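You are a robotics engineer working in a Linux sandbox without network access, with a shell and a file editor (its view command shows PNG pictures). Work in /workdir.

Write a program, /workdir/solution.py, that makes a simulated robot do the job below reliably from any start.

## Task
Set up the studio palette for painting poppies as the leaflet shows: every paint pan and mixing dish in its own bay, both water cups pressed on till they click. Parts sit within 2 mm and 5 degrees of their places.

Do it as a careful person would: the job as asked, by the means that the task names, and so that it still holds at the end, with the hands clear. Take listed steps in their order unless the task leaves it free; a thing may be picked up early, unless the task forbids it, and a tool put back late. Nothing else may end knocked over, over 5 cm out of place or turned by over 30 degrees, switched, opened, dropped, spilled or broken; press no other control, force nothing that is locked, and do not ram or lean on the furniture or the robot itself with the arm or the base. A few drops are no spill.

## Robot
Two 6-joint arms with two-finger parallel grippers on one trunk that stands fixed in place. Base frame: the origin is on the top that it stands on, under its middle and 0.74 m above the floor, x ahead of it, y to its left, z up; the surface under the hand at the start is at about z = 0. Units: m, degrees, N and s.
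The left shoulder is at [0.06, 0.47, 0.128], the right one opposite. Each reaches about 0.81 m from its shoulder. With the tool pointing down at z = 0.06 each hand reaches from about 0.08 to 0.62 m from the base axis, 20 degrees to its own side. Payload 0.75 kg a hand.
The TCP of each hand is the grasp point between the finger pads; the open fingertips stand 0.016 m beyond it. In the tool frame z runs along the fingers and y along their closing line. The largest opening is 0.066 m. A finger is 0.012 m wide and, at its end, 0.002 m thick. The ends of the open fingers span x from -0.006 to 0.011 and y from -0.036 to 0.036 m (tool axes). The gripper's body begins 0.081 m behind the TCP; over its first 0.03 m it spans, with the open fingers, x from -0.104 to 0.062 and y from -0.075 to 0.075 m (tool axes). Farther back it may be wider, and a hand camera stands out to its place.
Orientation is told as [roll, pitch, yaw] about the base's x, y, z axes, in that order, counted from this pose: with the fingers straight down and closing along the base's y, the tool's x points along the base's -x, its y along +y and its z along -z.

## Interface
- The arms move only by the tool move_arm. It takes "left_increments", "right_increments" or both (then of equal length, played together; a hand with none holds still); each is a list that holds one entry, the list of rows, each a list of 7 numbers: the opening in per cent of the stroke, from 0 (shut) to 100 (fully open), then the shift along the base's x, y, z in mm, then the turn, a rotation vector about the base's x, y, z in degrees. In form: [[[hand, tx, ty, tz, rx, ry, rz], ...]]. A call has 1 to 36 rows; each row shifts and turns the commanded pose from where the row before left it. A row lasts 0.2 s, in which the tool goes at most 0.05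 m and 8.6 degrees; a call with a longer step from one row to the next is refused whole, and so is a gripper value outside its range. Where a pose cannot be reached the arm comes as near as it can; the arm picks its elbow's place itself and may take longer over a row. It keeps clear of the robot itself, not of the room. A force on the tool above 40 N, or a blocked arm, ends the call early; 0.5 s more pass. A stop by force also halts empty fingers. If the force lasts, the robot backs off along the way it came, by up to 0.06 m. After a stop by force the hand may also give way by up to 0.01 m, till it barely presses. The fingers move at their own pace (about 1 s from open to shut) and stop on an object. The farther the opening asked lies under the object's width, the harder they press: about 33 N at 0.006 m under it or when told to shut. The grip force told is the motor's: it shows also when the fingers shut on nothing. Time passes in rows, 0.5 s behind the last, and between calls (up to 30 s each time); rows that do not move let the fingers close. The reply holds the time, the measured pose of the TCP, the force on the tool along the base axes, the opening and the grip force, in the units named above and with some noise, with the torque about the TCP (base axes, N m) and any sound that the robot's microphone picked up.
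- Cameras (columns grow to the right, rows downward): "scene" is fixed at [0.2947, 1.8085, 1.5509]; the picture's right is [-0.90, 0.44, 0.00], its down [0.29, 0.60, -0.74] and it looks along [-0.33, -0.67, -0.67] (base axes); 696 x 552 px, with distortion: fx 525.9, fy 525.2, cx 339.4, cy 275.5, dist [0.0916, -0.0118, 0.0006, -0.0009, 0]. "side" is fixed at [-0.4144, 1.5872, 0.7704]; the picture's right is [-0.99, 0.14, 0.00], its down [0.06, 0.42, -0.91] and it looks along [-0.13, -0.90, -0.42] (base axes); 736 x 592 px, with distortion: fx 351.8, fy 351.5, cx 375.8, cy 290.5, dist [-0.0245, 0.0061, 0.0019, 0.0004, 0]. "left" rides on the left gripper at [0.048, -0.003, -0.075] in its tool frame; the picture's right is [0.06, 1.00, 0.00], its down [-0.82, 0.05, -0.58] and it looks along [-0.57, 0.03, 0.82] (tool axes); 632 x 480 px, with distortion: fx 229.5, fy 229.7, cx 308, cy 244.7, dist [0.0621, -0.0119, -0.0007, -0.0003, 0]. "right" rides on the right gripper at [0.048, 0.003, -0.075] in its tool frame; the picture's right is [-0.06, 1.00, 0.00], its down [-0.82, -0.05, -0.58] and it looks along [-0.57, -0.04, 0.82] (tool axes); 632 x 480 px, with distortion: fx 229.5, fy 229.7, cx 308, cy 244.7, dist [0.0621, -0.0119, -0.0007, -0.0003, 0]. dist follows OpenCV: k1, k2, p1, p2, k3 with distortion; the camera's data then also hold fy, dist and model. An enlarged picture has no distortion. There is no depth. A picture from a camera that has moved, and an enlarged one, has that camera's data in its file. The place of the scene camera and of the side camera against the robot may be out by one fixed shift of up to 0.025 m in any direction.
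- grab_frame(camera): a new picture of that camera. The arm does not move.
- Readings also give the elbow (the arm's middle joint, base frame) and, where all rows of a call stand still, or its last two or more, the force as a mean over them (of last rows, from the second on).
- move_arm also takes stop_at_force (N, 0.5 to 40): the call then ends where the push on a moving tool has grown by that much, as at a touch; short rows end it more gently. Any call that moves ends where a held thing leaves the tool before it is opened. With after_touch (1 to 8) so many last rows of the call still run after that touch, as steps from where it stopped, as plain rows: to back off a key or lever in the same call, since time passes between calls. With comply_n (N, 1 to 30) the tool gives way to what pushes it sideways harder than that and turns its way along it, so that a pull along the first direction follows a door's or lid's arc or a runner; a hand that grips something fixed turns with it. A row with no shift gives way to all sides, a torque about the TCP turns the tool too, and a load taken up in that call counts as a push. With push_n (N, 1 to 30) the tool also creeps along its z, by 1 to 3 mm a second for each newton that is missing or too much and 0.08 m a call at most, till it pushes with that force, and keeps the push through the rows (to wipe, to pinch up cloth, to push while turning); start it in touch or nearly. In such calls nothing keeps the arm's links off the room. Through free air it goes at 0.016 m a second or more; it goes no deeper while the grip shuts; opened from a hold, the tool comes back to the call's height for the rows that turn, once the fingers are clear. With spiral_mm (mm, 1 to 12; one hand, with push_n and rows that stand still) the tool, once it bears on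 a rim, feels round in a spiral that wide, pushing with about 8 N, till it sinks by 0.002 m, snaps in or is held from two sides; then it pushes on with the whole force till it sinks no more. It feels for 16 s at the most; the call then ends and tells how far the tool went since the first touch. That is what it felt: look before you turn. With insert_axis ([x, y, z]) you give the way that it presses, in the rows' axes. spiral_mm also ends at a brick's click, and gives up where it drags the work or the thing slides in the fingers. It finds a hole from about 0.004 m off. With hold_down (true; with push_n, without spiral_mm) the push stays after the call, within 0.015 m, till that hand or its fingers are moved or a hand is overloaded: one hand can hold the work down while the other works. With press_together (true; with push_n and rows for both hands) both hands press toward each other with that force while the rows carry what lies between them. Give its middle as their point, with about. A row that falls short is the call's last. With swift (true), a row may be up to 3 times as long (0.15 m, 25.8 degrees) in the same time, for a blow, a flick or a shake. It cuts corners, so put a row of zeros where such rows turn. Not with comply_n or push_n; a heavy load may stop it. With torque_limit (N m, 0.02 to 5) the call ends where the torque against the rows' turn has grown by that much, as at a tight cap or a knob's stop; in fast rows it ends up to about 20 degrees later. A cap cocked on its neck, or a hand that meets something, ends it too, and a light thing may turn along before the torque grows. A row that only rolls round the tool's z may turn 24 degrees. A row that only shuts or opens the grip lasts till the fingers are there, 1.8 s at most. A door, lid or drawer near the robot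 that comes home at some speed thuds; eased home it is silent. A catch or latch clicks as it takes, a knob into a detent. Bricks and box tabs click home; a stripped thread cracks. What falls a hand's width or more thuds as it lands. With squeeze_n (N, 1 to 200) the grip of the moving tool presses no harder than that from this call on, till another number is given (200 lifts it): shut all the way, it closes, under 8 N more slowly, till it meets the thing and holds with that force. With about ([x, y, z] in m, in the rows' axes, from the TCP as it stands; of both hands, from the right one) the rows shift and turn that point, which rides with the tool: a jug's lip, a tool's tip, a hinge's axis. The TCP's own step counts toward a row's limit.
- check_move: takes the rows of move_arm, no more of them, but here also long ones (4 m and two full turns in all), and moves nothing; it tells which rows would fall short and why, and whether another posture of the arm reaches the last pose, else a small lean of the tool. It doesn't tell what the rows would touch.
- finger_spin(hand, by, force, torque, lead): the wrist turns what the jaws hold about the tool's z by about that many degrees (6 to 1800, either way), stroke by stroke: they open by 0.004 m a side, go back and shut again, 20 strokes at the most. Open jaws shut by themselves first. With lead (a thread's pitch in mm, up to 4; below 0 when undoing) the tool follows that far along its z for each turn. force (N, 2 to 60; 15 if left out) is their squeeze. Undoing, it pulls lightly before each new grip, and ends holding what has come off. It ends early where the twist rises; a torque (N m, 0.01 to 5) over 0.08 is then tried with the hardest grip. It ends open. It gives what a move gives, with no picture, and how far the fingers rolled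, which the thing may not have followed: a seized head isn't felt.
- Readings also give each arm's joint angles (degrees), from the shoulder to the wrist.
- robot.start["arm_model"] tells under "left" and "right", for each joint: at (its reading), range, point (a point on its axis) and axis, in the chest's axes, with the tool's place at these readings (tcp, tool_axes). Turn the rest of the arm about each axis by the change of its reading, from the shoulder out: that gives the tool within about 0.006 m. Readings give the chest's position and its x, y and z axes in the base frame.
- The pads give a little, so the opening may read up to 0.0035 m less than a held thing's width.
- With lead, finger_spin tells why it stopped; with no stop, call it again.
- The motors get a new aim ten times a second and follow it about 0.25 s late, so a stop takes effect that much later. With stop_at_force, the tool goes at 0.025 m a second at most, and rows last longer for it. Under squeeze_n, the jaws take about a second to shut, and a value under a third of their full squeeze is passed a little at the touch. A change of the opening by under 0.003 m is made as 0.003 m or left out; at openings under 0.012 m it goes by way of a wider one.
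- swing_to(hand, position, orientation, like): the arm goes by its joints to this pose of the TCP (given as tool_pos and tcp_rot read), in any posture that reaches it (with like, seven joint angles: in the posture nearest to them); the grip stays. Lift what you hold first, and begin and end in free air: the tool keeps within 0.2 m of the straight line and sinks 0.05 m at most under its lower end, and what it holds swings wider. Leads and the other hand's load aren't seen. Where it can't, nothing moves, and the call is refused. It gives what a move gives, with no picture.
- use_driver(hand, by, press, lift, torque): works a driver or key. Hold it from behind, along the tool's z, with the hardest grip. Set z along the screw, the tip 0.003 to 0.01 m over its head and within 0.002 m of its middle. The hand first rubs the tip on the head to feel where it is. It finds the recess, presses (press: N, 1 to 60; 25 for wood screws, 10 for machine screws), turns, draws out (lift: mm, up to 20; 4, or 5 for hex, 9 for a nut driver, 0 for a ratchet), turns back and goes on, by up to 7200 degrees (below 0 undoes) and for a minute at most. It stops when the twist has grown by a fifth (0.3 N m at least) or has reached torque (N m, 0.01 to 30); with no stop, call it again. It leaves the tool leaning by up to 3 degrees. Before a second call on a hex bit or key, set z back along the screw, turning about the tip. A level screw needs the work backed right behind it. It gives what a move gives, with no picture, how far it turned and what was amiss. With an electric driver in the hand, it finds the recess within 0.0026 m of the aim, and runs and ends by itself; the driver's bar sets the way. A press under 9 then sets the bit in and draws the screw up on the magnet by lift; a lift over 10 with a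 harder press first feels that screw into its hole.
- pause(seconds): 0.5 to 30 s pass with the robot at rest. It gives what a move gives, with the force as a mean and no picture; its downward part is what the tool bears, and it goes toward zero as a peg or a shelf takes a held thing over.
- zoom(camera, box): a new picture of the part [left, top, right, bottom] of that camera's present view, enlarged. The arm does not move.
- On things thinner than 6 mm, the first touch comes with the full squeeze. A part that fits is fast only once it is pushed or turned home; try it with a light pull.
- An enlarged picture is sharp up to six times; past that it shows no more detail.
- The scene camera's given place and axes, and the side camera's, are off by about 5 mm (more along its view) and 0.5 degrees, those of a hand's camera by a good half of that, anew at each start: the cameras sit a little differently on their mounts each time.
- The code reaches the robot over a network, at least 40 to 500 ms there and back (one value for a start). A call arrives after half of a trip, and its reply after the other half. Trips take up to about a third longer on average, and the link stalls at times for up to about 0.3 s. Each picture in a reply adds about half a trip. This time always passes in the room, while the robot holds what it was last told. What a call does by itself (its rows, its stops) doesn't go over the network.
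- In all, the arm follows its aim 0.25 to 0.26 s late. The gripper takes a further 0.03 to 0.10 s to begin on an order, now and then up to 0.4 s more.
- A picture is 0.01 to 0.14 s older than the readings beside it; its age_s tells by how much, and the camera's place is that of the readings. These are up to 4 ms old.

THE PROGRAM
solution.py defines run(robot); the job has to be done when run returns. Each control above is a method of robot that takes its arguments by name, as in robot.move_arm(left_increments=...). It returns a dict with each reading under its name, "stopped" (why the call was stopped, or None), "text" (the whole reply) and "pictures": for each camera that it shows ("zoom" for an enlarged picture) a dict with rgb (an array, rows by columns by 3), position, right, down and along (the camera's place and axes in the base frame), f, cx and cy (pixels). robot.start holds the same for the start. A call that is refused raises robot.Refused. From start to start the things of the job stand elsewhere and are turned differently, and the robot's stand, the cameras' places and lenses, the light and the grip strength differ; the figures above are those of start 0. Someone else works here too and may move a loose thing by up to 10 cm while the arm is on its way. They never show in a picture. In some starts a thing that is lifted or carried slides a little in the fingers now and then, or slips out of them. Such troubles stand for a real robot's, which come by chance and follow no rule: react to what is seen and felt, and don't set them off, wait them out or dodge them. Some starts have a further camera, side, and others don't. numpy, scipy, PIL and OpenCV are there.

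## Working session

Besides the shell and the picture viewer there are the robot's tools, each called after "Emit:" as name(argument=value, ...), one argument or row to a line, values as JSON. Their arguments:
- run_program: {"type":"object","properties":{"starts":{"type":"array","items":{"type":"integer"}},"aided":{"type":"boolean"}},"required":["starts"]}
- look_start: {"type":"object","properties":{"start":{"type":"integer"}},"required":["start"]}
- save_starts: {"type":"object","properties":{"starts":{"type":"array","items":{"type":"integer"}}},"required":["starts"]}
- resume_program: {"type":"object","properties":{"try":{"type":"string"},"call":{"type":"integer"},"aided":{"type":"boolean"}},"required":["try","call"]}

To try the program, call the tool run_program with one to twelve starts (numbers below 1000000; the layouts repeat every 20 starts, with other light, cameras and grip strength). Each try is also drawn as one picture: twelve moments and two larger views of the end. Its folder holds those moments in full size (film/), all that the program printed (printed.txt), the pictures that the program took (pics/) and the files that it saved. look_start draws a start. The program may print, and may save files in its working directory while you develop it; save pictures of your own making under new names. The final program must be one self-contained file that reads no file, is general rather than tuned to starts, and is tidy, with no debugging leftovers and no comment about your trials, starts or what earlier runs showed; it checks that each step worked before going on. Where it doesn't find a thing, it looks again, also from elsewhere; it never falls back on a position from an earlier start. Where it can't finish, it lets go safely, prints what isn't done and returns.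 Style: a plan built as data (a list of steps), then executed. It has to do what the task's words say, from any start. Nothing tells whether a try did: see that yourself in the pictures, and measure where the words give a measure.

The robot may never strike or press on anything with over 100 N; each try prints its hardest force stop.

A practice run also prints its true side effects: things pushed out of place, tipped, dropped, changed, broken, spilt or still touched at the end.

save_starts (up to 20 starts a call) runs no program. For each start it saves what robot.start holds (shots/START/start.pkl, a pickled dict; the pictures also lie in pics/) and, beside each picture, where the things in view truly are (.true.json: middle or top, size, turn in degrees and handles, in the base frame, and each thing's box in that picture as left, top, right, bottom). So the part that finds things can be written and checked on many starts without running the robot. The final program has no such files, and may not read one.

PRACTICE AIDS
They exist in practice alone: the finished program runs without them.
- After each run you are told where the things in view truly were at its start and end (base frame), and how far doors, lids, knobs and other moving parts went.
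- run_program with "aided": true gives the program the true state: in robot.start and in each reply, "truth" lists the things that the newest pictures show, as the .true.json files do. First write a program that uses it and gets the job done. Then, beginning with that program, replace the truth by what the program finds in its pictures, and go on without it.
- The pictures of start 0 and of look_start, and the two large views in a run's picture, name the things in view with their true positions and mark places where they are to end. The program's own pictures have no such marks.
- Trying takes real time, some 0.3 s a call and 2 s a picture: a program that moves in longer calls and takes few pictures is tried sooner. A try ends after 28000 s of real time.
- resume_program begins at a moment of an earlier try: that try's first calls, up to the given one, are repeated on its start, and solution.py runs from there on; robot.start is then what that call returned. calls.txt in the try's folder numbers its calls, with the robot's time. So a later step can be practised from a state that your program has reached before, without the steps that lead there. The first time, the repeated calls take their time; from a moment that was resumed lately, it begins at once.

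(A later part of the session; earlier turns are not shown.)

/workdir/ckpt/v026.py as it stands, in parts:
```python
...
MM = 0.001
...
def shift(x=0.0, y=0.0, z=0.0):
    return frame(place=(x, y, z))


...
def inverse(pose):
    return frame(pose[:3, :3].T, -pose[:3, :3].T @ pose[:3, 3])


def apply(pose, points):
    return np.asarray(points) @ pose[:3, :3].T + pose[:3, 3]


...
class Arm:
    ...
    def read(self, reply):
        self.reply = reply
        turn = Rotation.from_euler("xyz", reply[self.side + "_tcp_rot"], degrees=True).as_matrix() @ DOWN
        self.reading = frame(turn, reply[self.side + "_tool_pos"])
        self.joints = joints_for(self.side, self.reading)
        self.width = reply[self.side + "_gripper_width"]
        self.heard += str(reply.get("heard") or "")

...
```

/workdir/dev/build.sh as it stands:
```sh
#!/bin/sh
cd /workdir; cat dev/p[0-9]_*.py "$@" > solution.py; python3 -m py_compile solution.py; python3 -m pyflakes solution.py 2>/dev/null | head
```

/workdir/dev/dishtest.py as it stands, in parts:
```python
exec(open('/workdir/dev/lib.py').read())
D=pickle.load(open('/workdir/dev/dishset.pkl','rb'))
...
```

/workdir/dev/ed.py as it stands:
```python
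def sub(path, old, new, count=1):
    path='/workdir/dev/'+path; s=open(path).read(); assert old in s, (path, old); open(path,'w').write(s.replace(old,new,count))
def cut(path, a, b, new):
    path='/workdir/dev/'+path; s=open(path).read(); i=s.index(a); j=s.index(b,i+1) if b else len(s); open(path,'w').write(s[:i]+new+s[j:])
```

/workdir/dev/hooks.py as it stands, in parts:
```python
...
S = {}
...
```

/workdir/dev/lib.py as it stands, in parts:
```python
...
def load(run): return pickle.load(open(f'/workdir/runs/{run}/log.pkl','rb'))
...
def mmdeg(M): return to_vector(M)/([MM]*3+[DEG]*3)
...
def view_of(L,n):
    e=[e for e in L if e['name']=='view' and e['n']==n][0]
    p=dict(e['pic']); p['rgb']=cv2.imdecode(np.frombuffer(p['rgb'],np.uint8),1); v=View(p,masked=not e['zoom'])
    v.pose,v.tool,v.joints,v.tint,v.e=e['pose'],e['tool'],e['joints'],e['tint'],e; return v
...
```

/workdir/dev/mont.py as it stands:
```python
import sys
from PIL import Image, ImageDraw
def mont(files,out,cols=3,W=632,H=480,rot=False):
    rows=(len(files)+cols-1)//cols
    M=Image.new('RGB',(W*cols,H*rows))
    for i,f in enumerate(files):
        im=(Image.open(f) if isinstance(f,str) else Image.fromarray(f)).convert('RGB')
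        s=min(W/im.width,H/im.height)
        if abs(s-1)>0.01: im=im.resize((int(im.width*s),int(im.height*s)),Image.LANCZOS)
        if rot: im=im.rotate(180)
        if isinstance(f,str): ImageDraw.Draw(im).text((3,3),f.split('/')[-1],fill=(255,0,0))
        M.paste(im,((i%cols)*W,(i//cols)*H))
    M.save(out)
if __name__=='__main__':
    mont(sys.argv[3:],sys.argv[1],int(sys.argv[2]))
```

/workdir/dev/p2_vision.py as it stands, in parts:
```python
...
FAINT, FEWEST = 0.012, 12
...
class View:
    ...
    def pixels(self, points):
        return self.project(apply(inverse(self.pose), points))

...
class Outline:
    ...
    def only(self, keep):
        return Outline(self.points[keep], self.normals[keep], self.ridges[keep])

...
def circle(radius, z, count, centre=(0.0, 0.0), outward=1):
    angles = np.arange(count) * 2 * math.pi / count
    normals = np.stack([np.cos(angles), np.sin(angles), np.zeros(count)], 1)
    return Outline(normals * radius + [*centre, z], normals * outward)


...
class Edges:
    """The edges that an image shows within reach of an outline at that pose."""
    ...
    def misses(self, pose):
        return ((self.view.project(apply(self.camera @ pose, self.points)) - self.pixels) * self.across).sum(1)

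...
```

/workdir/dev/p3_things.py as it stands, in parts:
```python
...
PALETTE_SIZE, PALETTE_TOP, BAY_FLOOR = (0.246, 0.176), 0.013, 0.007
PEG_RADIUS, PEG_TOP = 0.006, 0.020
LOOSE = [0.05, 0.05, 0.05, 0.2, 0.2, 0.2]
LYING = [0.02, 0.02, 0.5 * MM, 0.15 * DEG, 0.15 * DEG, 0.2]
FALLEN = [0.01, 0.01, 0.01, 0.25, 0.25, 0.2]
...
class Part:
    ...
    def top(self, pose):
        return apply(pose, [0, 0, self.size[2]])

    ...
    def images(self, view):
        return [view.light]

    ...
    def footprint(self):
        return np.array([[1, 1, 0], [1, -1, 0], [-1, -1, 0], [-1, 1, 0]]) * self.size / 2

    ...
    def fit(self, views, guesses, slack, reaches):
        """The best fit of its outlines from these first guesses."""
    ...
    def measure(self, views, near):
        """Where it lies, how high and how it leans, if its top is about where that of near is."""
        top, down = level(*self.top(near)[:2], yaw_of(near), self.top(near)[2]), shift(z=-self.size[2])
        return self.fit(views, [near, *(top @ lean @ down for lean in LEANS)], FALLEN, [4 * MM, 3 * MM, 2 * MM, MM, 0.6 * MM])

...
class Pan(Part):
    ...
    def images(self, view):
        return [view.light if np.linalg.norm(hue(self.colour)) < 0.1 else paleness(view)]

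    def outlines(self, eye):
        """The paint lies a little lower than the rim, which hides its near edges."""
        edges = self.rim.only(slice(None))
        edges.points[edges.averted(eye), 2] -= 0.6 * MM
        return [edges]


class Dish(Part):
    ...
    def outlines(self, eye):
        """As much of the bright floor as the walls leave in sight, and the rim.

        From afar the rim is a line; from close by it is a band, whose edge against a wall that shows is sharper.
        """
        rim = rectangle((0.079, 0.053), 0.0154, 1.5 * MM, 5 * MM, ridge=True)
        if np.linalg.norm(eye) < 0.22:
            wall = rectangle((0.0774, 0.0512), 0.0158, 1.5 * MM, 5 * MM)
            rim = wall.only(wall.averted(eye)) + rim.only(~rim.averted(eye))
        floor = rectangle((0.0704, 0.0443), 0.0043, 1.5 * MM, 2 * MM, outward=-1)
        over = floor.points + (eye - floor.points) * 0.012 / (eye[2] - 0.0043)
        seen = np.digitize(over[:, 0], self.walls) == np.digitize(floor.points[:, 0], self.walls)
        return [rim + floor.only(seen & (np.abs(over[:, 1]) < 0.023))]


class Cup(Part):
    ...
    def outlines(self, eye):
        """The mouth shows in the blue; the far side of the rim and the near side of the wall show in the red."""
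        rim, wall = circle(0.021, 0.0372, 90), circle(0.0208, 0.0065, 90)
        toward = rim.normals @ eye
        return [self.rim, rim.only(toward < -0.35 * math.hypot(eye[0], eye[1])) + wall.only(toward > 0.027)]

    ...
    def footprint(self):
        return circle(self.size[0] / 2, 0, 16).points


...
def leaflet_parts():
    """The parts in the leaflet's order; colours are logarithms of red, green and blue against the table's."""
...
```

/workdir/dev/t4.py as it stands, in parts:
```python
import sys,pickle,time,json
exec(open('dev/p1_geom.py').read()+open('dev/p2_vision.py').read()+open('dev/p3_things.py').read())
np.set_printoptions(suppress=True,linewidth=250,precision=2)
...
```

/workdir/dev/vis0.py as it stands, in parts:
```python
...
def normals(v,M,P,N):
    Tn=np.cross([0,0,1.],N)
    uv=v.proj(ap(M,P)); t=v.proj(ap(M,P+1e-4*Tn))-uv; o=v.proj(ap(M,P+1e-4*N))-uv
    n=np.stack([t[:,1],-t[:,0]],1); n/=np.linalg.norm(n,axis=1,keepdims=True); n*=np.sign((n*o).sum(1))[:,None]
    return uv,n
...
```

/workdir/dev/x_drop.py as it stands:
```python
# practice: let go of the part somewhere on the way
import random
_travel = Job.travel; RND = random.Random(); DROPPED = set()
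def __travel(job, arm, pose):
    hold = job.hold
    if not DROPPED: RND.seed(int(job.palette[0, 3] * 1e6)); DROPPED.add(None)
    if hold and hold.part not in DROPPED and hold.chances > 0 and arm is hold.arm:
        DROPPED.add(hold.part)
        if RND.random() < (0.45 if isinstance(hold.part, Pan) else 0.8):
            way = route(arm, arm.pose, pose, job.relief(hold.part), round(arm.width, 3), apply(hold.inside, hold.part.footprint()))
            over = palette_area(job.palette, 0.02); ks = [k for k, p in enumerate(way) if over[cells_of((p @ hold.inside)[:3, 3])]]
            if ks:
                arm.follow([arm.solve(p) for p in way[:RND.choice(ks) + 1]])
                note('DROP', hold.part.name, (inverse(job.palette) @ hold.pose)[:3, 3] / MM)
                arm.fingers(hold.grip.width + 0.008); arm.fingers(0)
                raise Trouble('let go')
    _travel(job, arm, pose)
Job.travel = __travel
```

```bash
cd /workdir; cat > dev/cupset.py <<'E'
exec(open('/workdir/dev/lib.py').read())
out=[]
for d in sorted(glob.glob('/workdir/runs/02[6-9]*')+glob.glob('/workdir/runs/03*')):
    run=os.path.basename(d); L=load(run); V={e['n']:e for e in L if e['name']=='view'}; seen=set()
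    for f in L:
        if f['name']=='fit' and 'cup' in f['part'] and list(f['slack'])==FALLEN and (f['n'],f['part']) not in seen and 'look_round' in V[f['n']]['by']:
            seen.add((f['n'],f['part'])); ns=[n for n in sorted(V) if abs(n-f['n'])<=14 and V[n]['zoom']==V[f['n']]['zoom'] and 'look_round' in V[n]['by']]
            out.append(dict(run=run,f=f,es=[V[n] for n in ns]))
pickle.dump(out,open('/workdir/dev/cupset.pkl','wb')); print(len(out))
E
python3 dev/cupset.py; cat > dev/cupshow.py <<'E'
exec(open('/workdir/dev/lib.py').read())
C=pickle.load(open('/workdir/dev/cupset.pkl','rb')); p=leaflet_parts()[-1]; ims=[]
C.sort(key=lambda c:c['f']['share'])
for c in C[:3]+[c for c in C if c['f']['pose'][2,3]<.006][:2]:
    pose=c['f']['pose']
    for e in c['es'][:5]:
        v=view_of([e],e['n']); u0=v.pixels(apply(pose,[0,0,.02]))-36; K=4
        im=cv2.warpAffine(v.rgb,np.array([[K,0,-K*u0[0]],[0,K,-K*u0[1]]]),(288,288),flags=cv2.INTER_CUBIC)
        for img,o in zip(p.images(v),p.outlines(apply(inverse(pose),v.pose[:3,3]))):
            E=Edges(v,img,o,pose,.6*MM)
            if len(E.points)<FEWEST: continue
            ok=(np.abs(E.misses(pose))<E.near)&E.strong
            for u,k in zip((v.pixels(apply(pose,E.points))-u0)*K,ok): cv2.circle(im,(int(u[0]*8),int(u[1]*8)),8,(0,255,0) if k else (255,0,0),-1,cv2.LINE_AA,3)
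        cv2.putText(im,f'{c["run"]} {c["f"]["share"]:.2f}',(5,18),cv2.FONT_HERSHEY_SIMPLEX,.5,(255,255,0),1); ims.append(im)
    ims+=[ims[-1]*0]*(-len(ims)%5)
mont(ims,'v/a.png',5,W=288,H=288)
E
python3 dev/cupshow.py
```

```text
60
```

View /workdir/v/a.png

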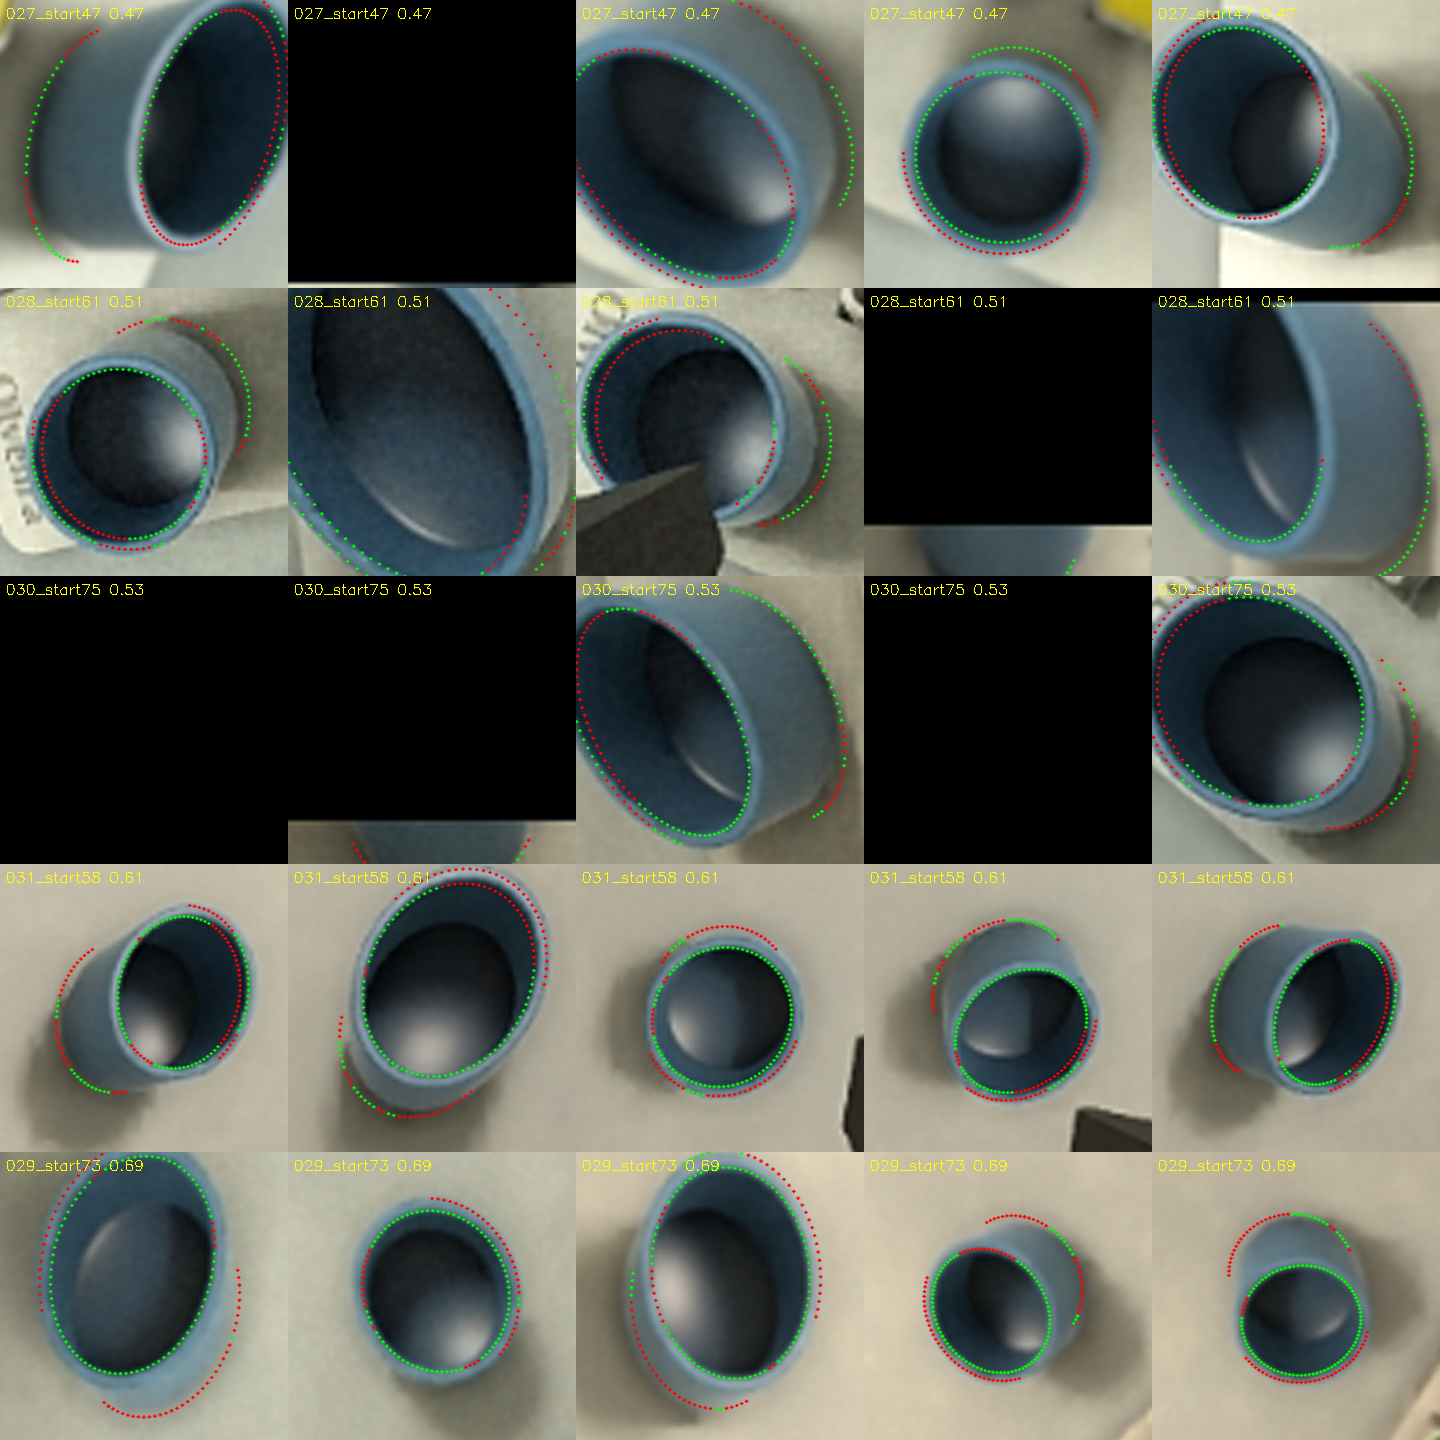

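```bash
cd /workdir; cat > dev/t.py <<'E'
exec(open('/workdir/dev/lib.py').read())
C=pickle.load(open('/workdir/dev/cupset.pkl','rb')); p=leaflet_parts()[-1]
for c in C: c['v']=[view_of([e],e['n']) for e in c['es']]
old=Cup.outlines
def mk(r,z=.0372,outer=None):
    def f(self,eye):
        o=[circle(r,z,90)]
        if outer:
            rim=circle(outer,z,90); o.append(rim.only(rim.normals@eye<-.35*math.hypot(*eye[:2])))
        return o
    return f
for name,f in (('old',old),('m184',mk(.0184)),('m180',mk(.0180)),('m177',mk(.0177)),('m180+205',mk(.018,outer=.0205)),('m180+20',mk(.018,outer=.020))):
    Cup.outlines=f; S=[];Z=[];T=[];N=[]
    for c in C:
        if c['es'][0]['zoom']: continue
        g=c['f']['guesses'][0]; r=p.fit(c['v'],[g],FALLEN,[3*MM,2*MM,MM,.6*MM]); S.append(r.share); Z.append((p.top(r.pose)-p.top(g))[2]/MM); T.append(apply(inverse(g)@r.pose,p.footprint())[:,2].max()/MM)
        if len(N)<25: N.append(p.fit(c['v'],[g@shift(.03,.02)],FALLEN,[3*MM,2*MM,MM,.6*MM]).share)
    q=lambda x:np.percentile(x,[0,10,50,90,100]).round(2); print(name,q(S),'z',q(Z),'edge',q(T),'false',max(N))
E
python3 dev/t.py
```

```text
old [0.33 0.55 0.63 0.73 0.77] z [-2.72 -1.33 -0.44  0.38  6.92] edge [-0.49  0.47  1.51  2.5   9.19] false 0.24299065420560748
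m184 [0.43 0.75 0.92 0.98 1.  ] z [-0.18  0.2   0.8   1.83  8.04] edge [-0.01  0.51  1.16  2.31 19.58] false 0.3780487804878049
m180 [0.61 0.73 0.9  0.97 0.99] z [-0.82  0.17  0.82  1.84  7.15] edge [-0.3   0.4   1.21  2.42 18.24] false 0.3231707317073171
m177 [0.35 0.53 0.74 0.92 0.96] z [-1.4  -0.24  0.89  1.97  6.46] edge [-0.28  0.33  1.37  2.55 18.44] false 0.3625
m180+205 [0.32 0.53 0.62 0.79 0.88] z [-2.38 -0.79  0.05  1.08  8.23] edge [-0.65  0.28  1.59  2.29 16.07] false 0.30978260869565216
m180+20 [0.43 0.54 0.64 0.76 0.81] z [-1.56 -0.65  0.09  1.17  8.4 ] edge [-0.54  0.22  1.37  2.41 16.28] false 0.33152173913043476
```

```bash
cd /workdir; python3 - <<'E'
exec(open('/workdir/dev/ed.py').read())
sub('p3_things.py','PEG_RADIUS, PEG_TOP = 0.006, 0.020\n','PEG_RADIUS, PEG_TOP = 0.006, 0.020\nAFAR = 0.22\n')
sub('p3_things.py','np.linalg.norm(eye) < 0.22','np.linalg.norm(eye) < AFAR')
sub('p3_things.py','''        """The mouth shows in the blue; the far side of the rim and the near side of the wall show in the red."""
''','''        """The mouth shows in the blue; from close by, the far side of the rim and the near wall show in the red."""
        if np.linalg.norm(eye) > AFAR:
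            return [circle(0.0182, 0.0378, 90)]
''')
E
cat > dev/t.py <<'E'
exec(open('/workdir/dev/lib.py').read())
C=pickle.load(open('/workdir/dev/cupset.pkl','rb')); p=leaflet_parts()[-1]
S=[]
for c in C:
    c['v']=[view_of([e],e['n']) for e in c['es']]
    g=c['f']['guesses'][0]; many=len(c['f']['guesses'])>1
    r=p.measure(c['v'],g) if many else p.fit(c['v'],[g],FALLEN,[3*MM,2*MM,MM,.6*MM])
    e=apply(inverse(g)@r.pose,p.footprint())[:,2].max()/MM
    if many or e>2.5 or r.share<.7: print(c['run'],c['f']['n'],many,c['es'][0]['zoom'],len(c['v']),round(c['f']['share'],2),round(r.share,2),mmdeg(inverse(g)@r.pose).round(1),round(e,1))
E
python3 dev/t.py
```

```text
027_start47 655 True False 6 0.66 0.84 [-1.5  0.7 13.3  1.   2.  -7.5] 14.2
027_start47 657 True True 4 0.73 0.73 [-6.6 -2.6  2.2 -5.7 10.2 -3.3] 6.4
029_start73 352 True False 5 0.69 0.97 [-2.8 -0.7 -0.2  0.4  1.2 -1.5] 0.3
030_start67 429 False False 5 0.63 0.61 [ -0.6  -1.6   0.8  -3.3   1.  -16.3] 2.1
031_start58 444 True False 5 0.61 0.97 [-1.5  1.7 -0.2 -0.3  1.1 -0.8] 0.2
031_start58 505 False False 5 0.56 0.66 [-0.4 -1.5  0.  -2.8  0.5 -6.7] 1.1
```

```bash
cd /workdir; sh dev/build.sh dev/hooks.py dev/x_drop.py
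```

```text
(no output)
```

Emit:
run_program(
  starts=[60,68,72,77],
  aided=true,
)

```text
start 60: the program ran to its end; ended at 1722 s after 562 calls; force stops 0; side effects: none; picture: runs/032_start60/film.png
truly, at the start (base frame, m): studio palette middle [0.383, 0.02, 0.01], turned -2.0 degrees; scarlet paint pan middle [0.199, -0.344, 0.008], turned -144.0 degrees; rose paint pan middle [0.302, 0.255, 0.008], turned 39.0 degrees; sienna paint pan middle [0.296, 0.326, 0.008], turned 23.0 degrees; orange paint pan middle [0.244, -0.195, 0.008], turned -149.0 degrees; lemon paint pan middle [0.272, -0.11, 0.008], turned -76.0 degrees; grey paint pan middle [0.483, -0.426, 0.008], turned -149.0 degrees; ultramarine paint pan middle [0.438, -0.232, 0.008], turned 16.0 degrees; turquoise paint pan middle [0.2, 0.058, 0.008], turned -175.0 degrees; sap green paint pan middle [0.397, 0.176, 0.008], turned 149.0 degrees; violet paint pan middle [0.3, -0.171, 0.008], turned 82.0 degrees; plain mixing dish middle [0.414, 0.266, 0.008], turned 44.0 degrees; divided mixing dish middle [0.514, -0.333, 0.008], turned -85.0 degrees; clip-on water cup middle [0.442, 0.38, 0.019], turned 118.0 degrees; clip-on water cup middle [0.371, -0.144, 0.019], turned 65.0 degrees; palette leaflet middle [0.635, 0.029, 0.133], turned -89.0 degrees
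truly, at the end (base frame, m): studio palette middle [0.383, 0.02, 0.01], turned -2.0 degrees; scarlet paint pan middle [0.286, 0.086, 0.015], turned 177.0 degrees; rose paint pan middle [0.323, 0.084, 0.015], turned -2.0 degrees; sienna paint pan middle [0.359, 0.082, 0.015], turned -2.0 degrees; orange paint pan middle [0.395, 0.081, 0.015], turned 178.0 degrees; lemon paint pan middle [0.313, -0.114, 0.013], turned 175.0 degrees; grey paint pan middle [0.483, -0.426, 0.008], turned -149.0 degrees; ultramarine paint pan middle [0.438, -0.232, 0.008], turned 16.0 degrees; turquoise paint pan middle [0.2, 0.058, 0.008], turned -175.0 degrees; sap green paint pan middle [0.397, 0.176, 0.008], turned 149.0 degrees; violet paint pan middle [0.3, -0.171, 0.008], turned 82.0 degrees; plain mixing dish middle [0.414, 0.266, 0.008], turned 44.0 degrees; divided mixing dish middle [0.514, -0.333, 0.008], turned -85.0 degrees; clip-on water cup middle [0.442, 0.38, 0.019], turned 118.0 degrees; clip-on water cup middle [0.371, -0.144, 0.019], turned 65.0 degrees; medium poppy stem middle [0.446, 0.452, 0.076], turned -90.0 degrees
 106 DROP rose pan [-63.2 108.0 54.2]
Trouble: let go
 120   found rose pan 5 [303.7 147.0 8.0] 12.58 0.00  true [0.314, 0.141, 0.008] yaw 12.0 tilt 0
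 147 DROP sienna pan [-28.2 84.1 54.6]
Trouble: let go
 170   found sienna pan 5 [349.4 111.7 20.6] 2.06 0.98  true [0.359, 0.105, 0.021] yaw 1.0 tilt 0
 236 DROP lemon pan [-66.9 -104.6 45.6]
Trouble: let go
 252   NOT FOUND lemon pan 5 true [0.313, -0.114, 0.013] yaw 175.0 tilt 90
 285   NOT FOUND lemon pan 16 true [0.313, -0.114, 0.013] yaw 175.0 tilt 90
Trouble: the lemon pan is not in sight
 298   NOT FOUND lemon pan 5 true [0.313, -0.114, 0.013] yaw 175.0 tilt 90
 331   NOT FOUND lemon pan 16 true [0.313, -0.114, 0.013] yaw 175.0 tilt 90
Trouble: the lemon pan is not in sight
 344   NOT FOUND lemon pan 5 true [0.313, -0.114, 0.013] yaw 175.0 tilt 90
 377   NOT FOUND lemon pan 16 true [0.313, -0.114, 0.013] yaw 175.0 tilt 90
Trouble: the lemon pan is not in sight
 390   NOT FOUND lemon pan 5 true [0.313, -0.114, 0.013] yaw 175.0 tilt 90
 423   NOT FOUND lemon pan 16 true [0.313, -0.114, 0.013] yaw 175.0 tilt 90
Trouble: the lemon pan is not in sight
 436   NOT FOUND lemon pan 5 true [0.313, -0.114, 0.013] yaw 175.0 tilt 90
 469   NOT FOUND lemon pan 16 true [0.313, -0.114, 0.013] yaw 175.0 tilt 90
Trouble: the lemon pan is not in sight
 482   NOT FOUND lemon pan 5 true [0.313, -0.114, 0.013] yaw 175.0 tilt 90
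 515   NOT FOUND lemon pan 16 true [0.313, -0.114, 0.013] yaw 175.0 tilt 90
Trouble: the lemon pan is not in sight
 528   NOT FOUND lemon pan 5 true [0.313, -0.114, 0.013] yaw 175.0 tilt 90
 561   NOT FOUND lemon pan 16 true [0.313, -0.114, 0.013] yaw 175.0 tilt 90
Trouble: the lemon pan is not in sight
Not done: put the lemon pan in its place; put the grey pan in its place; put the ultramarine pan in its place; put the turquoise pan in its place; put the sap green pan in its place; put the violet pan in its place; put the plain dish in its place; put the divided dish in its place; put the first water cup in its place; press the first water cup till it clicks; put the second water cup in its place; press the second water cup till it clicks; look over the finished palette
 562 END seated 4 pics 230 t 1721.50 real 1019.69 MB 538 cpu 198.02

start 68: the program ran to its end; ended at 1840 s after 648 calls; force stops 0; side effects: none; picture: runs/032_start68/film.png
truly, at the start (base frame, m): studio palette middle [0.376, -0.011, 0.01], turned -90.0 degrees; scarlet paint pan middle [0.187, -0.064, 0.008], turned -152.0 degrees; rose paint pan middle [0.207, 0.007, 0.008], turned -20.0 degrees; sienna paint pan middle [0.496, 0.249, 0.008], turned -100.0 degrees; orange paint pan middle [0.456, -0.399, 0.008], turned 104.0 degrees; lemon paint pan middle [0.099, 0.119, 0.008], turned 73.0 degrees; grey paint pan middle [0.148, -0.312, 0.008], turned -99.0 degrees; ultramarine paint pan middle [0.361, -0.241, 0.008], turned -118.0 degrees; turquoise paint pan middle [0.237, 0.334, 0.008], turned 4.0 degrees; sap green paint pan middle [0.241, 0.199, 0.008], turned 138.0 degrees; violet paint pan middle [0.113, -0.135, 0.008], turned -17.0 degrees; plain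 mixing dish middle [0.332, 0.271, 0.008], turned 58.0 degrees; divided mixing dish middle [0.433, -0.29, 0.008], turned -96.0 degrees; clip-on water cup middle [0.196, -0.149, 0.019], turned -93.0 degrees; clip-on water cup middle [0.221, 0.073, 0.019], turned 174.0 degrees; palette leaflet middle [0.593, -0.034, 0.133], turned -89.0 degrees
truly, at the end (base frame, m): 
 126 DROP sienna pan [-27.4 62.1 37.0]
Trouble: let go
 151   found sienna pan 4 [416.5 -3.4 20.8] 49.77 1.15  true [0.42, -0.003, 0.021] yaw -130.0 tilt 0
 210 DROP lemon pan [-32.1 -17.9 58.4]
Trouble: let go
 235   found lemon pan 5 [380.1 37.0 14.5] 86.74 0.22  true [0.383, 0.037, 0.015] yaw 87.0 tilt 0
 328 DROP sap green pan [-98.6 -91.9 51.9]
Trouble: let go
 344   NOT FOUND sap green pan 5 true [0.242, 0.199, 0.008] yaw 138.0 tilt 0
 377   NOT FOUND sap green pan 16 None
Trouble: the sap green pan is not in sight
 389   NOT FOUND sap green pan 5 None
 422   NOT FOUND sap green pan 16 None
Trouble: the sap green pan is not in sight
 434   NOT FOUND sap green pan 5 None
 467   NOT FOUND sap green pan 16 None
Trouble: the sap green pan is not in sight
 479   NOT FOUND sap green pan 5 None
 512   NOT FOUND sap green pan 16 None
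Trouble: the sap green pan is not in sight
 524   NOT FOUND sap green pan 5 None
 557   NOT FOUND sap green pan 16 None
Trouble: the sap green pan is not in sight
 569   NOT FOUND sap green pan 5 None
 602   NOT FOUND sap green pan 16 None
Trouble: the sap green pan is not in sight
 614   NOT FOUND sap green pan 5 None
 647   NOT FOUND sap green pan 16 None
Trouble: the sap green pan is not in sight
Not done: put the sap green pan in its place; put the violet pan in its place; put the plain dish in its place; put the divided dish in its place; put the first water cup in its place; press the first water cup till it clicks; put the second water cup in its place; press the second water cup till it clicks; look over the finished palette
 648 END seated 8 pics 251 t 1839.70 real 1134.58 MB 474 cpu 214.03

start 72: the program ran to its end; ended at 1406 s after 483 calls; force stops 0; side effects: none; picture: runs/032_start72/film.png
truly, at the start (base frame, m): studio palette middle [0.392, 0.002, 0.01], turned -178.0 degrees; scarlet paint pan middle [0.242, -0.13, 0.008], turned 87.0 degrees; rose paint pan middle [0.249, 0.306, 0.008], turned -141.0 degrees; sienna paint pan middle [0.412, 0.147, 0.008], turned -64.0 degrees; orange paint pan middle [0.14, -0.227, 0.008], turned 38.0 degrees; lemon paint pan middle [0.171, 0.044, 0.008], turned -64.0 degrees; grey paint pan middle [0.374, -0.343, 0.008], turned 43.0 degrees; ultramarine paint pan middle [0.301, -0.155, 0.008], turned 78.0 degrees; turquoise paint pan middle [0.123, 0.113, 0.008], turned -128.0 degrees; sap green paint pan middle [0.323, 0.384, 0.008], turned 129.0 degrees; violet paint pan middle [0.214, -0.029, 0.008], turned -137.0 degrees; plain mixing dish middle [0.47, 0.282, 0.008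], turned -8.0 degrees; divided mixing dish middle [0.453, -0.24, 0.008], turned 74.0 degrees; clip-on water cup middle [0.288, 0.14, 0.019], turned -104.0 degrees; clip-on water cup middle [0.234, -0.371, 0.019], turned -2.0 degrees; palette leaflet middle [0.638, 0.027, 0.133], turned -88.0 degrees
truly, at the end (base frame, m): studio palette middle [0.391, 0.001, 0.01], turned -179.0 degrees; scarlet paint pan middle [0.491, -0.059, 0.015], turned -179.0 degrees; rose paint pan middle [0.455, -0.06, 0.015], turned -179.0 degrees; sienna paint pan middle [0.419, -0.061, 0.015], turned 1.0 degrees; orange paint pan middle [0.288, -0.127, 0.015], turned -105.0 degrees; lemon paint pan middle [0.171, 0.044, 0.008], turned -64.0 degrees; grey paint pan middle [0.374, -0.343, 0.008], turned 43.0 degrees; ultramarine paint pan middle [0.302, -0.158, 0.008], turned 82.0 degrees; turquoise paint pan middle [0.123, 0.113, 0.008], turned -128.0 degrees; sap green paint pan middle [0.323, 0.384, 0.008], turned 129.0 degrees; violet paint pan middle [0.214, -0.029, 0.008], turned -137.0 degrees; plain mixing dish middle [0.47, 0.282, 0.008], turned -8.0 degrees; divided mixing dish middle [0.453, -0.24, 0.008], turned 74.0 degrees; clip-on water cup middle [0.288, 0.14, 0.019], turned -104.0 degrees; clip-on water cup middle [0.234, -0.371, 0.019], turned -2.0 degrees; medium poppy stem middle [0.446, 0.452, 0.076], turned -90.0 degrees
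 165 DROP orange pan [102.7 103.4 42.3]
Trouble: let go
 179   NOT FOUND orange pan 5 true [0.288, -0.127, 0.015] yaw -105.0 tilt 137
 212   NOT FOUND orange pan 16 true [0.288, -0.127, 0.015] yaw -105.0 tilt 137
Trouble: the orange pan is not in sight
 224   NOT FOUND orange pan 5 true [0.288, -0.127, 0.015] yaw -105.0 tilt 137
 257   NOT FOUND orange pan 16 true [0.288, -0.127, 0.015] yaw -105.0 tilt 137
Trouble: the orange pan is not in sight
 269   NOT FOUND orange pan 5 true [0.288, -0.127, 0.015] yaw -105.0 tilt 137
 302   NOT FOUND orange pan 16 true [0.288, -0.127, 0.015] yaw -105.0 tilt 137
Trouble: the orange pan is not in sight
 314   NOT FOUND orange pan 5 true [0.288, -0.127, 0.015] yaw -105.0 tilt 137
 347   NOT FOUND orange pan 16 true [0.288, -0.127, 0.015] yaw -105.0 tilt 137
Trouble: the orange pan is not in sight
 359   NOT FOUND orange pan 5 true [0.288, -0.127, 0.015] yaw -105.0 tilt 137
 392   NOT FOUND orange pan 16 true [0.288, -0.127, 0.015] yaw -105.0 tilt 137
Trouble: the orange pan is not in sight
 404   NOT FOUND orange pan 5 true [0.288, -0.127, 0.015] yaw -105.0 tilt 137
 437   NOT FOUND orange pan 16 true [0.288, -0.127, 0.015] yaw -105.0 tilt 137
Trouble: the orange pan is not in sight
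 449   NOT FOUND orange pan 5 true [0.288, -0.127, 0.015] yaw -105.0 tilt 137
 482   NOT FOUND orange pan 16 true [0.288, -0.127, 0.015] yaw -105.0 tilt 137
Trouble: the orange pan is not in sight
Not done: put the orange pan in its place; put the lemon pan in its place; put the grey pan in its place; put the ultramarine pan in its place; put the turquoise pan in its place; put the sap green pan in its place; put the violet pan in its place; put the plain dish in its place; put the divided dish in its place; put the first water cup in its place; press the first water cup till it clicks; put the second water cup in its place; press the second water cup till it clicks; look over the finished palette
 483 END seated 3 pics 205 t 1405.60 real 861.79 MB 474 cpu 187.64

start 77: the program ran to its end; ended at 2457 s after 815 calls; force stops 0; side effects: none; picture: runs/032_start77/film.png
truly, at the start (base frame, m): studio palette middle [0.444, -0.085, 0.01], turned -90.0 degrees; scarlet paint pan middle [0.2, -0.035, 0.008], turned -130.0 degrees; rose paint pan middle [0.504, 0.186, 0.008], turned 59.0 degrees; sienna paint pan middle [0.481, 0.313, 0.008], turned -166.0 degrees; orange paint pan middle [0.227, -0.22, 0.008], turned -61.0 degrees; lemon paint pan middle [0.185, -0.102, 0.008], turned -65.0 degrees; grey paint pan middle [0.295, -0.297, 0.008], turned 115.0 degrees; ultramarine paint pan middle [0.225, -0.455, 0.008], turned -80.0 degrees; turquoise paint pan middle [0.391, 0.154, 0.008], turned 96.0 degrees; sap green paint pan middle [0.284, -0.003, 0.008], turned -30.0 degrees; violet paint pan middle [0.536, -0.449, 0.008], turned 72.0 degrees; plain mixing dish middle [0.183, 0.146, 0.008], turned -99.0 degrees; divided mixing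 dish middle [0.401, -0.381, 0.008], turned 148.0 degrees; clip-on water cup middle [0.302, -0.071, 0.019], turned -24.0 degrees; clip-on water cup middle [0.184, -0.289, 0.019], turned -15.0 degrees; palette leaflet middle [0.642, -0.065, 0.133], turned -90.0 degrees
truly, at the end (base frame, m): studio palette middle [0.442, -0.085, 0.01], turned -90.0 degrees; scarlet paint pan middle [0.504, 0.015, 0.015], turned -91.0 degrees; rose paint pan middle [0.504, -0.022, 0.015], turned 90.0 degrees; sienna paint pan middle [0.504, -0.058, 0.015], turned -90.0 degrees; orange paint pan middle [0.504, -0.093, 0.015], turned 90.0 degrees; lemon paint pan middle [0.504, -0.13, 0.015], turned 90.0 degrees; grey paint pan middle [0.38, 0.015, 0.015], turned -90.0 degrees; ultramarine paint pan middle [0.38, -0.021, 0.015], turned -90.0 degrees; turquoise paint pan middle [0.38, -0.058, 0.015], turned -90.0 degrees; sap green paint pan middle [0.38, -0.094, 0.015], turned 90.0 degrees; violet paint pan middle [0.38, -0.13, 0.015], turned -90.0 degrees; plain mixing dish middle [0.442, -0.013, 0.015], turned -90.0 degrees; divided mixing dish middle [0.442, -0.102, 0.015], turned -90.0 degrees; clip-on water cup middle [0.466, -0.252, 0.019], turned 55.0 degrees; clip-on water cup middle [0.184, -0.289, 0.019], turned -15.0 degrees; long poppy stem middle [0.446, 0.486, 0.093], turned -90.0 degrees
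 104 DROP rose pan [-92.4 53.6 98.4]
Trouble: let go
 129   found rose pan 4 [495.7 9.0 29.7] 86.26 0.56  true [0.497, 0.012, 0.031] yaw 86.0 tilt 0
 242 DROP grey pan [84.5 -81.6 39.0]
Trouble: let go
 265   found grey pan 5 [361.9 -169.8 20.8] 115.06 0.98  true [0.364, -0.168, 0.021] yaw 115.0 tilt 0
 395 DROP plain dish [-70.4 2.0 53.7]
Trouble: let go
 423   found plain dish 5 [447.1 -6.9 20.7] -82.91 0.31  true [0.448, -0.005, 0.021] yaw -83.0 tilt 0
 491 DROP first water cup [71.9 15.5 55.3]
Trouble: let go
 505   NOT FOUND first water cup 5 true [0.466, -0.252, 0.019] yaw 55.0 tilt 180
 538   NOT FOUND first water cup 16 true [0.466, -0.252, 0.019] yaw 55.0 tilt 180
Trouble: the first water cup is not in sight
 551   NOT FOUND first water cup 5 true [0.466, -0.252, 0.019] yaw 55.0 tilt 180
 584   NOT FOUND first water cup 16 true [0.466, -0.252, 0.019] yaw 55.0 tilt 180
Trouble: the first water cup is not in sight
 597   NOT FOUND first water cup 5 true [0.466, -0.252, 0.019] yaw 55.0 tilt 180
 630   NOT FOUND first water cup 16 true [0.466, -0.252, 0.019] yaw 55.0 tilt 180
Trouble: the first water cup is not in sight
 643   NOT FOUND first water cup 5 true [0.466, -0.252, 0.019] yaw 55.0 tilt 180
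 676   NOT FOUND first water cup 16 true [0.466, -0.252, 0.019] yaw 55.0 tilt 180
Trouble: the first water cup is not in sight
 689   NOT FOUND first water cup 5 true [0.466, -0.252, 0.019] yaw 55.0 tilt 180
 722   NOT FOUND first water cup 16 true [0.466, -0.252, 0.019] yaw 55.0 tilt 180
Trouble: the first water cup is not in sight
 735   NOT FOUND first water cup 5 true [0.466, -0.252, 0.019] yaw 55.0 tilt 180
 768   NOT FOUND first water cup 16 true [0.466, -0.252, 0.019] yaw 55.0 tilt 180
Trouble: the first water cup is not in sight
 781   NOT FOUND first water cup 5 true [0.466, -0.252, 0.019] yaw 55.0 tilt 180
 814   NOT FOUND first water cup 16 true [0.466, -0.252, 0.019] yaw 55.0 tilt 180
Trouble: the first water cup is not in sight
Not done: put the first water cup in its place; press the first water cup till it clicks; put the second water cup in its place; press the second water cup till it clicks; look over the finished palette
 815 END seated 12 pics 296 t 2456.90 real 1500.30 MB 532 cpu 248.22
```

```bash
cd /workdir && ls && ls dev ckpt && cat dev/build.sh && wc -l dev/p*.py
```

```text
__pycache__
ckpt
dev
pics
runs
shots
solution.py
start0
v
ckpt:
v026.py

dev:
005_start11.pkl
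005_start6.pkl
005_start8.pkl
an2.py
an3.py
an4.py
an5.py
an6.py
base0.py
build.sh
cal2.py
cal_pal.py
charts.pkl
cups.py
cupset.pkl
cupset.py
cupshow.py
dishprof.py
dishset.pkl
dishset.py
dishshow.py
dishtest.py
dishtest2.py
dishtest3.py
dishtest4.py
e1.py
e10.py
e2.py
e3.py
e4.py
e5.py
e6.py
e7.py
e8.py
e9.py
ecommon.py
ed.py
fixed.pkl
fric.pkl
hooks.py
laymap.py
layouts.pkl
leaf.py
lib.py
logwrap.py
mont.py
monte.py
offline.py
p1_geom.py
p2_vision.py
p3_things.py
p4_arm.py
p5_chart.py
p6_plan.py
p7_job.py
p8_run.py
palviews.pkl
sights_005_start11.pkl
sights_005_start6.pkl
sights_005_start8.pkl
sights_008_start8.pkl
summ.py
t.py
t1.py
t10.py
t11.py
t12.py
t13.py
t14.py
t15.py
t16.py
t17.py
t18.py
t19.py
t2.py
t20.py
t21.py
t22.py
t23.py
t24.py
t25.py
t26.py
t27.py
t28.py
t29.py
t3.py
t4.py
t5.py
t6.py
t7.py
t8.py
t9.py
vis0.py
worlds.pkl
x_cups.py
x_drop.py
x_pal.py
x_press.py
x_restore.py
#!/bin/sh
cd /workdir; cat dev/p[0-9]_*.py "$@" > solution.py; python3 -m py_compile solution.py; python3 -m pyflakes solution.py 2>/dev/null | head
  132 dev/p1_geom.py
  234 dev/p2_vision.py
  194 dev/p3_things.py
  228 dev/p4_arm.py
  198 dev/p5_chart.py
  219 dev/p6_plan.py
  486 dev/p7_job.py
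   32 dev/p8_run.py
 1723 total
```

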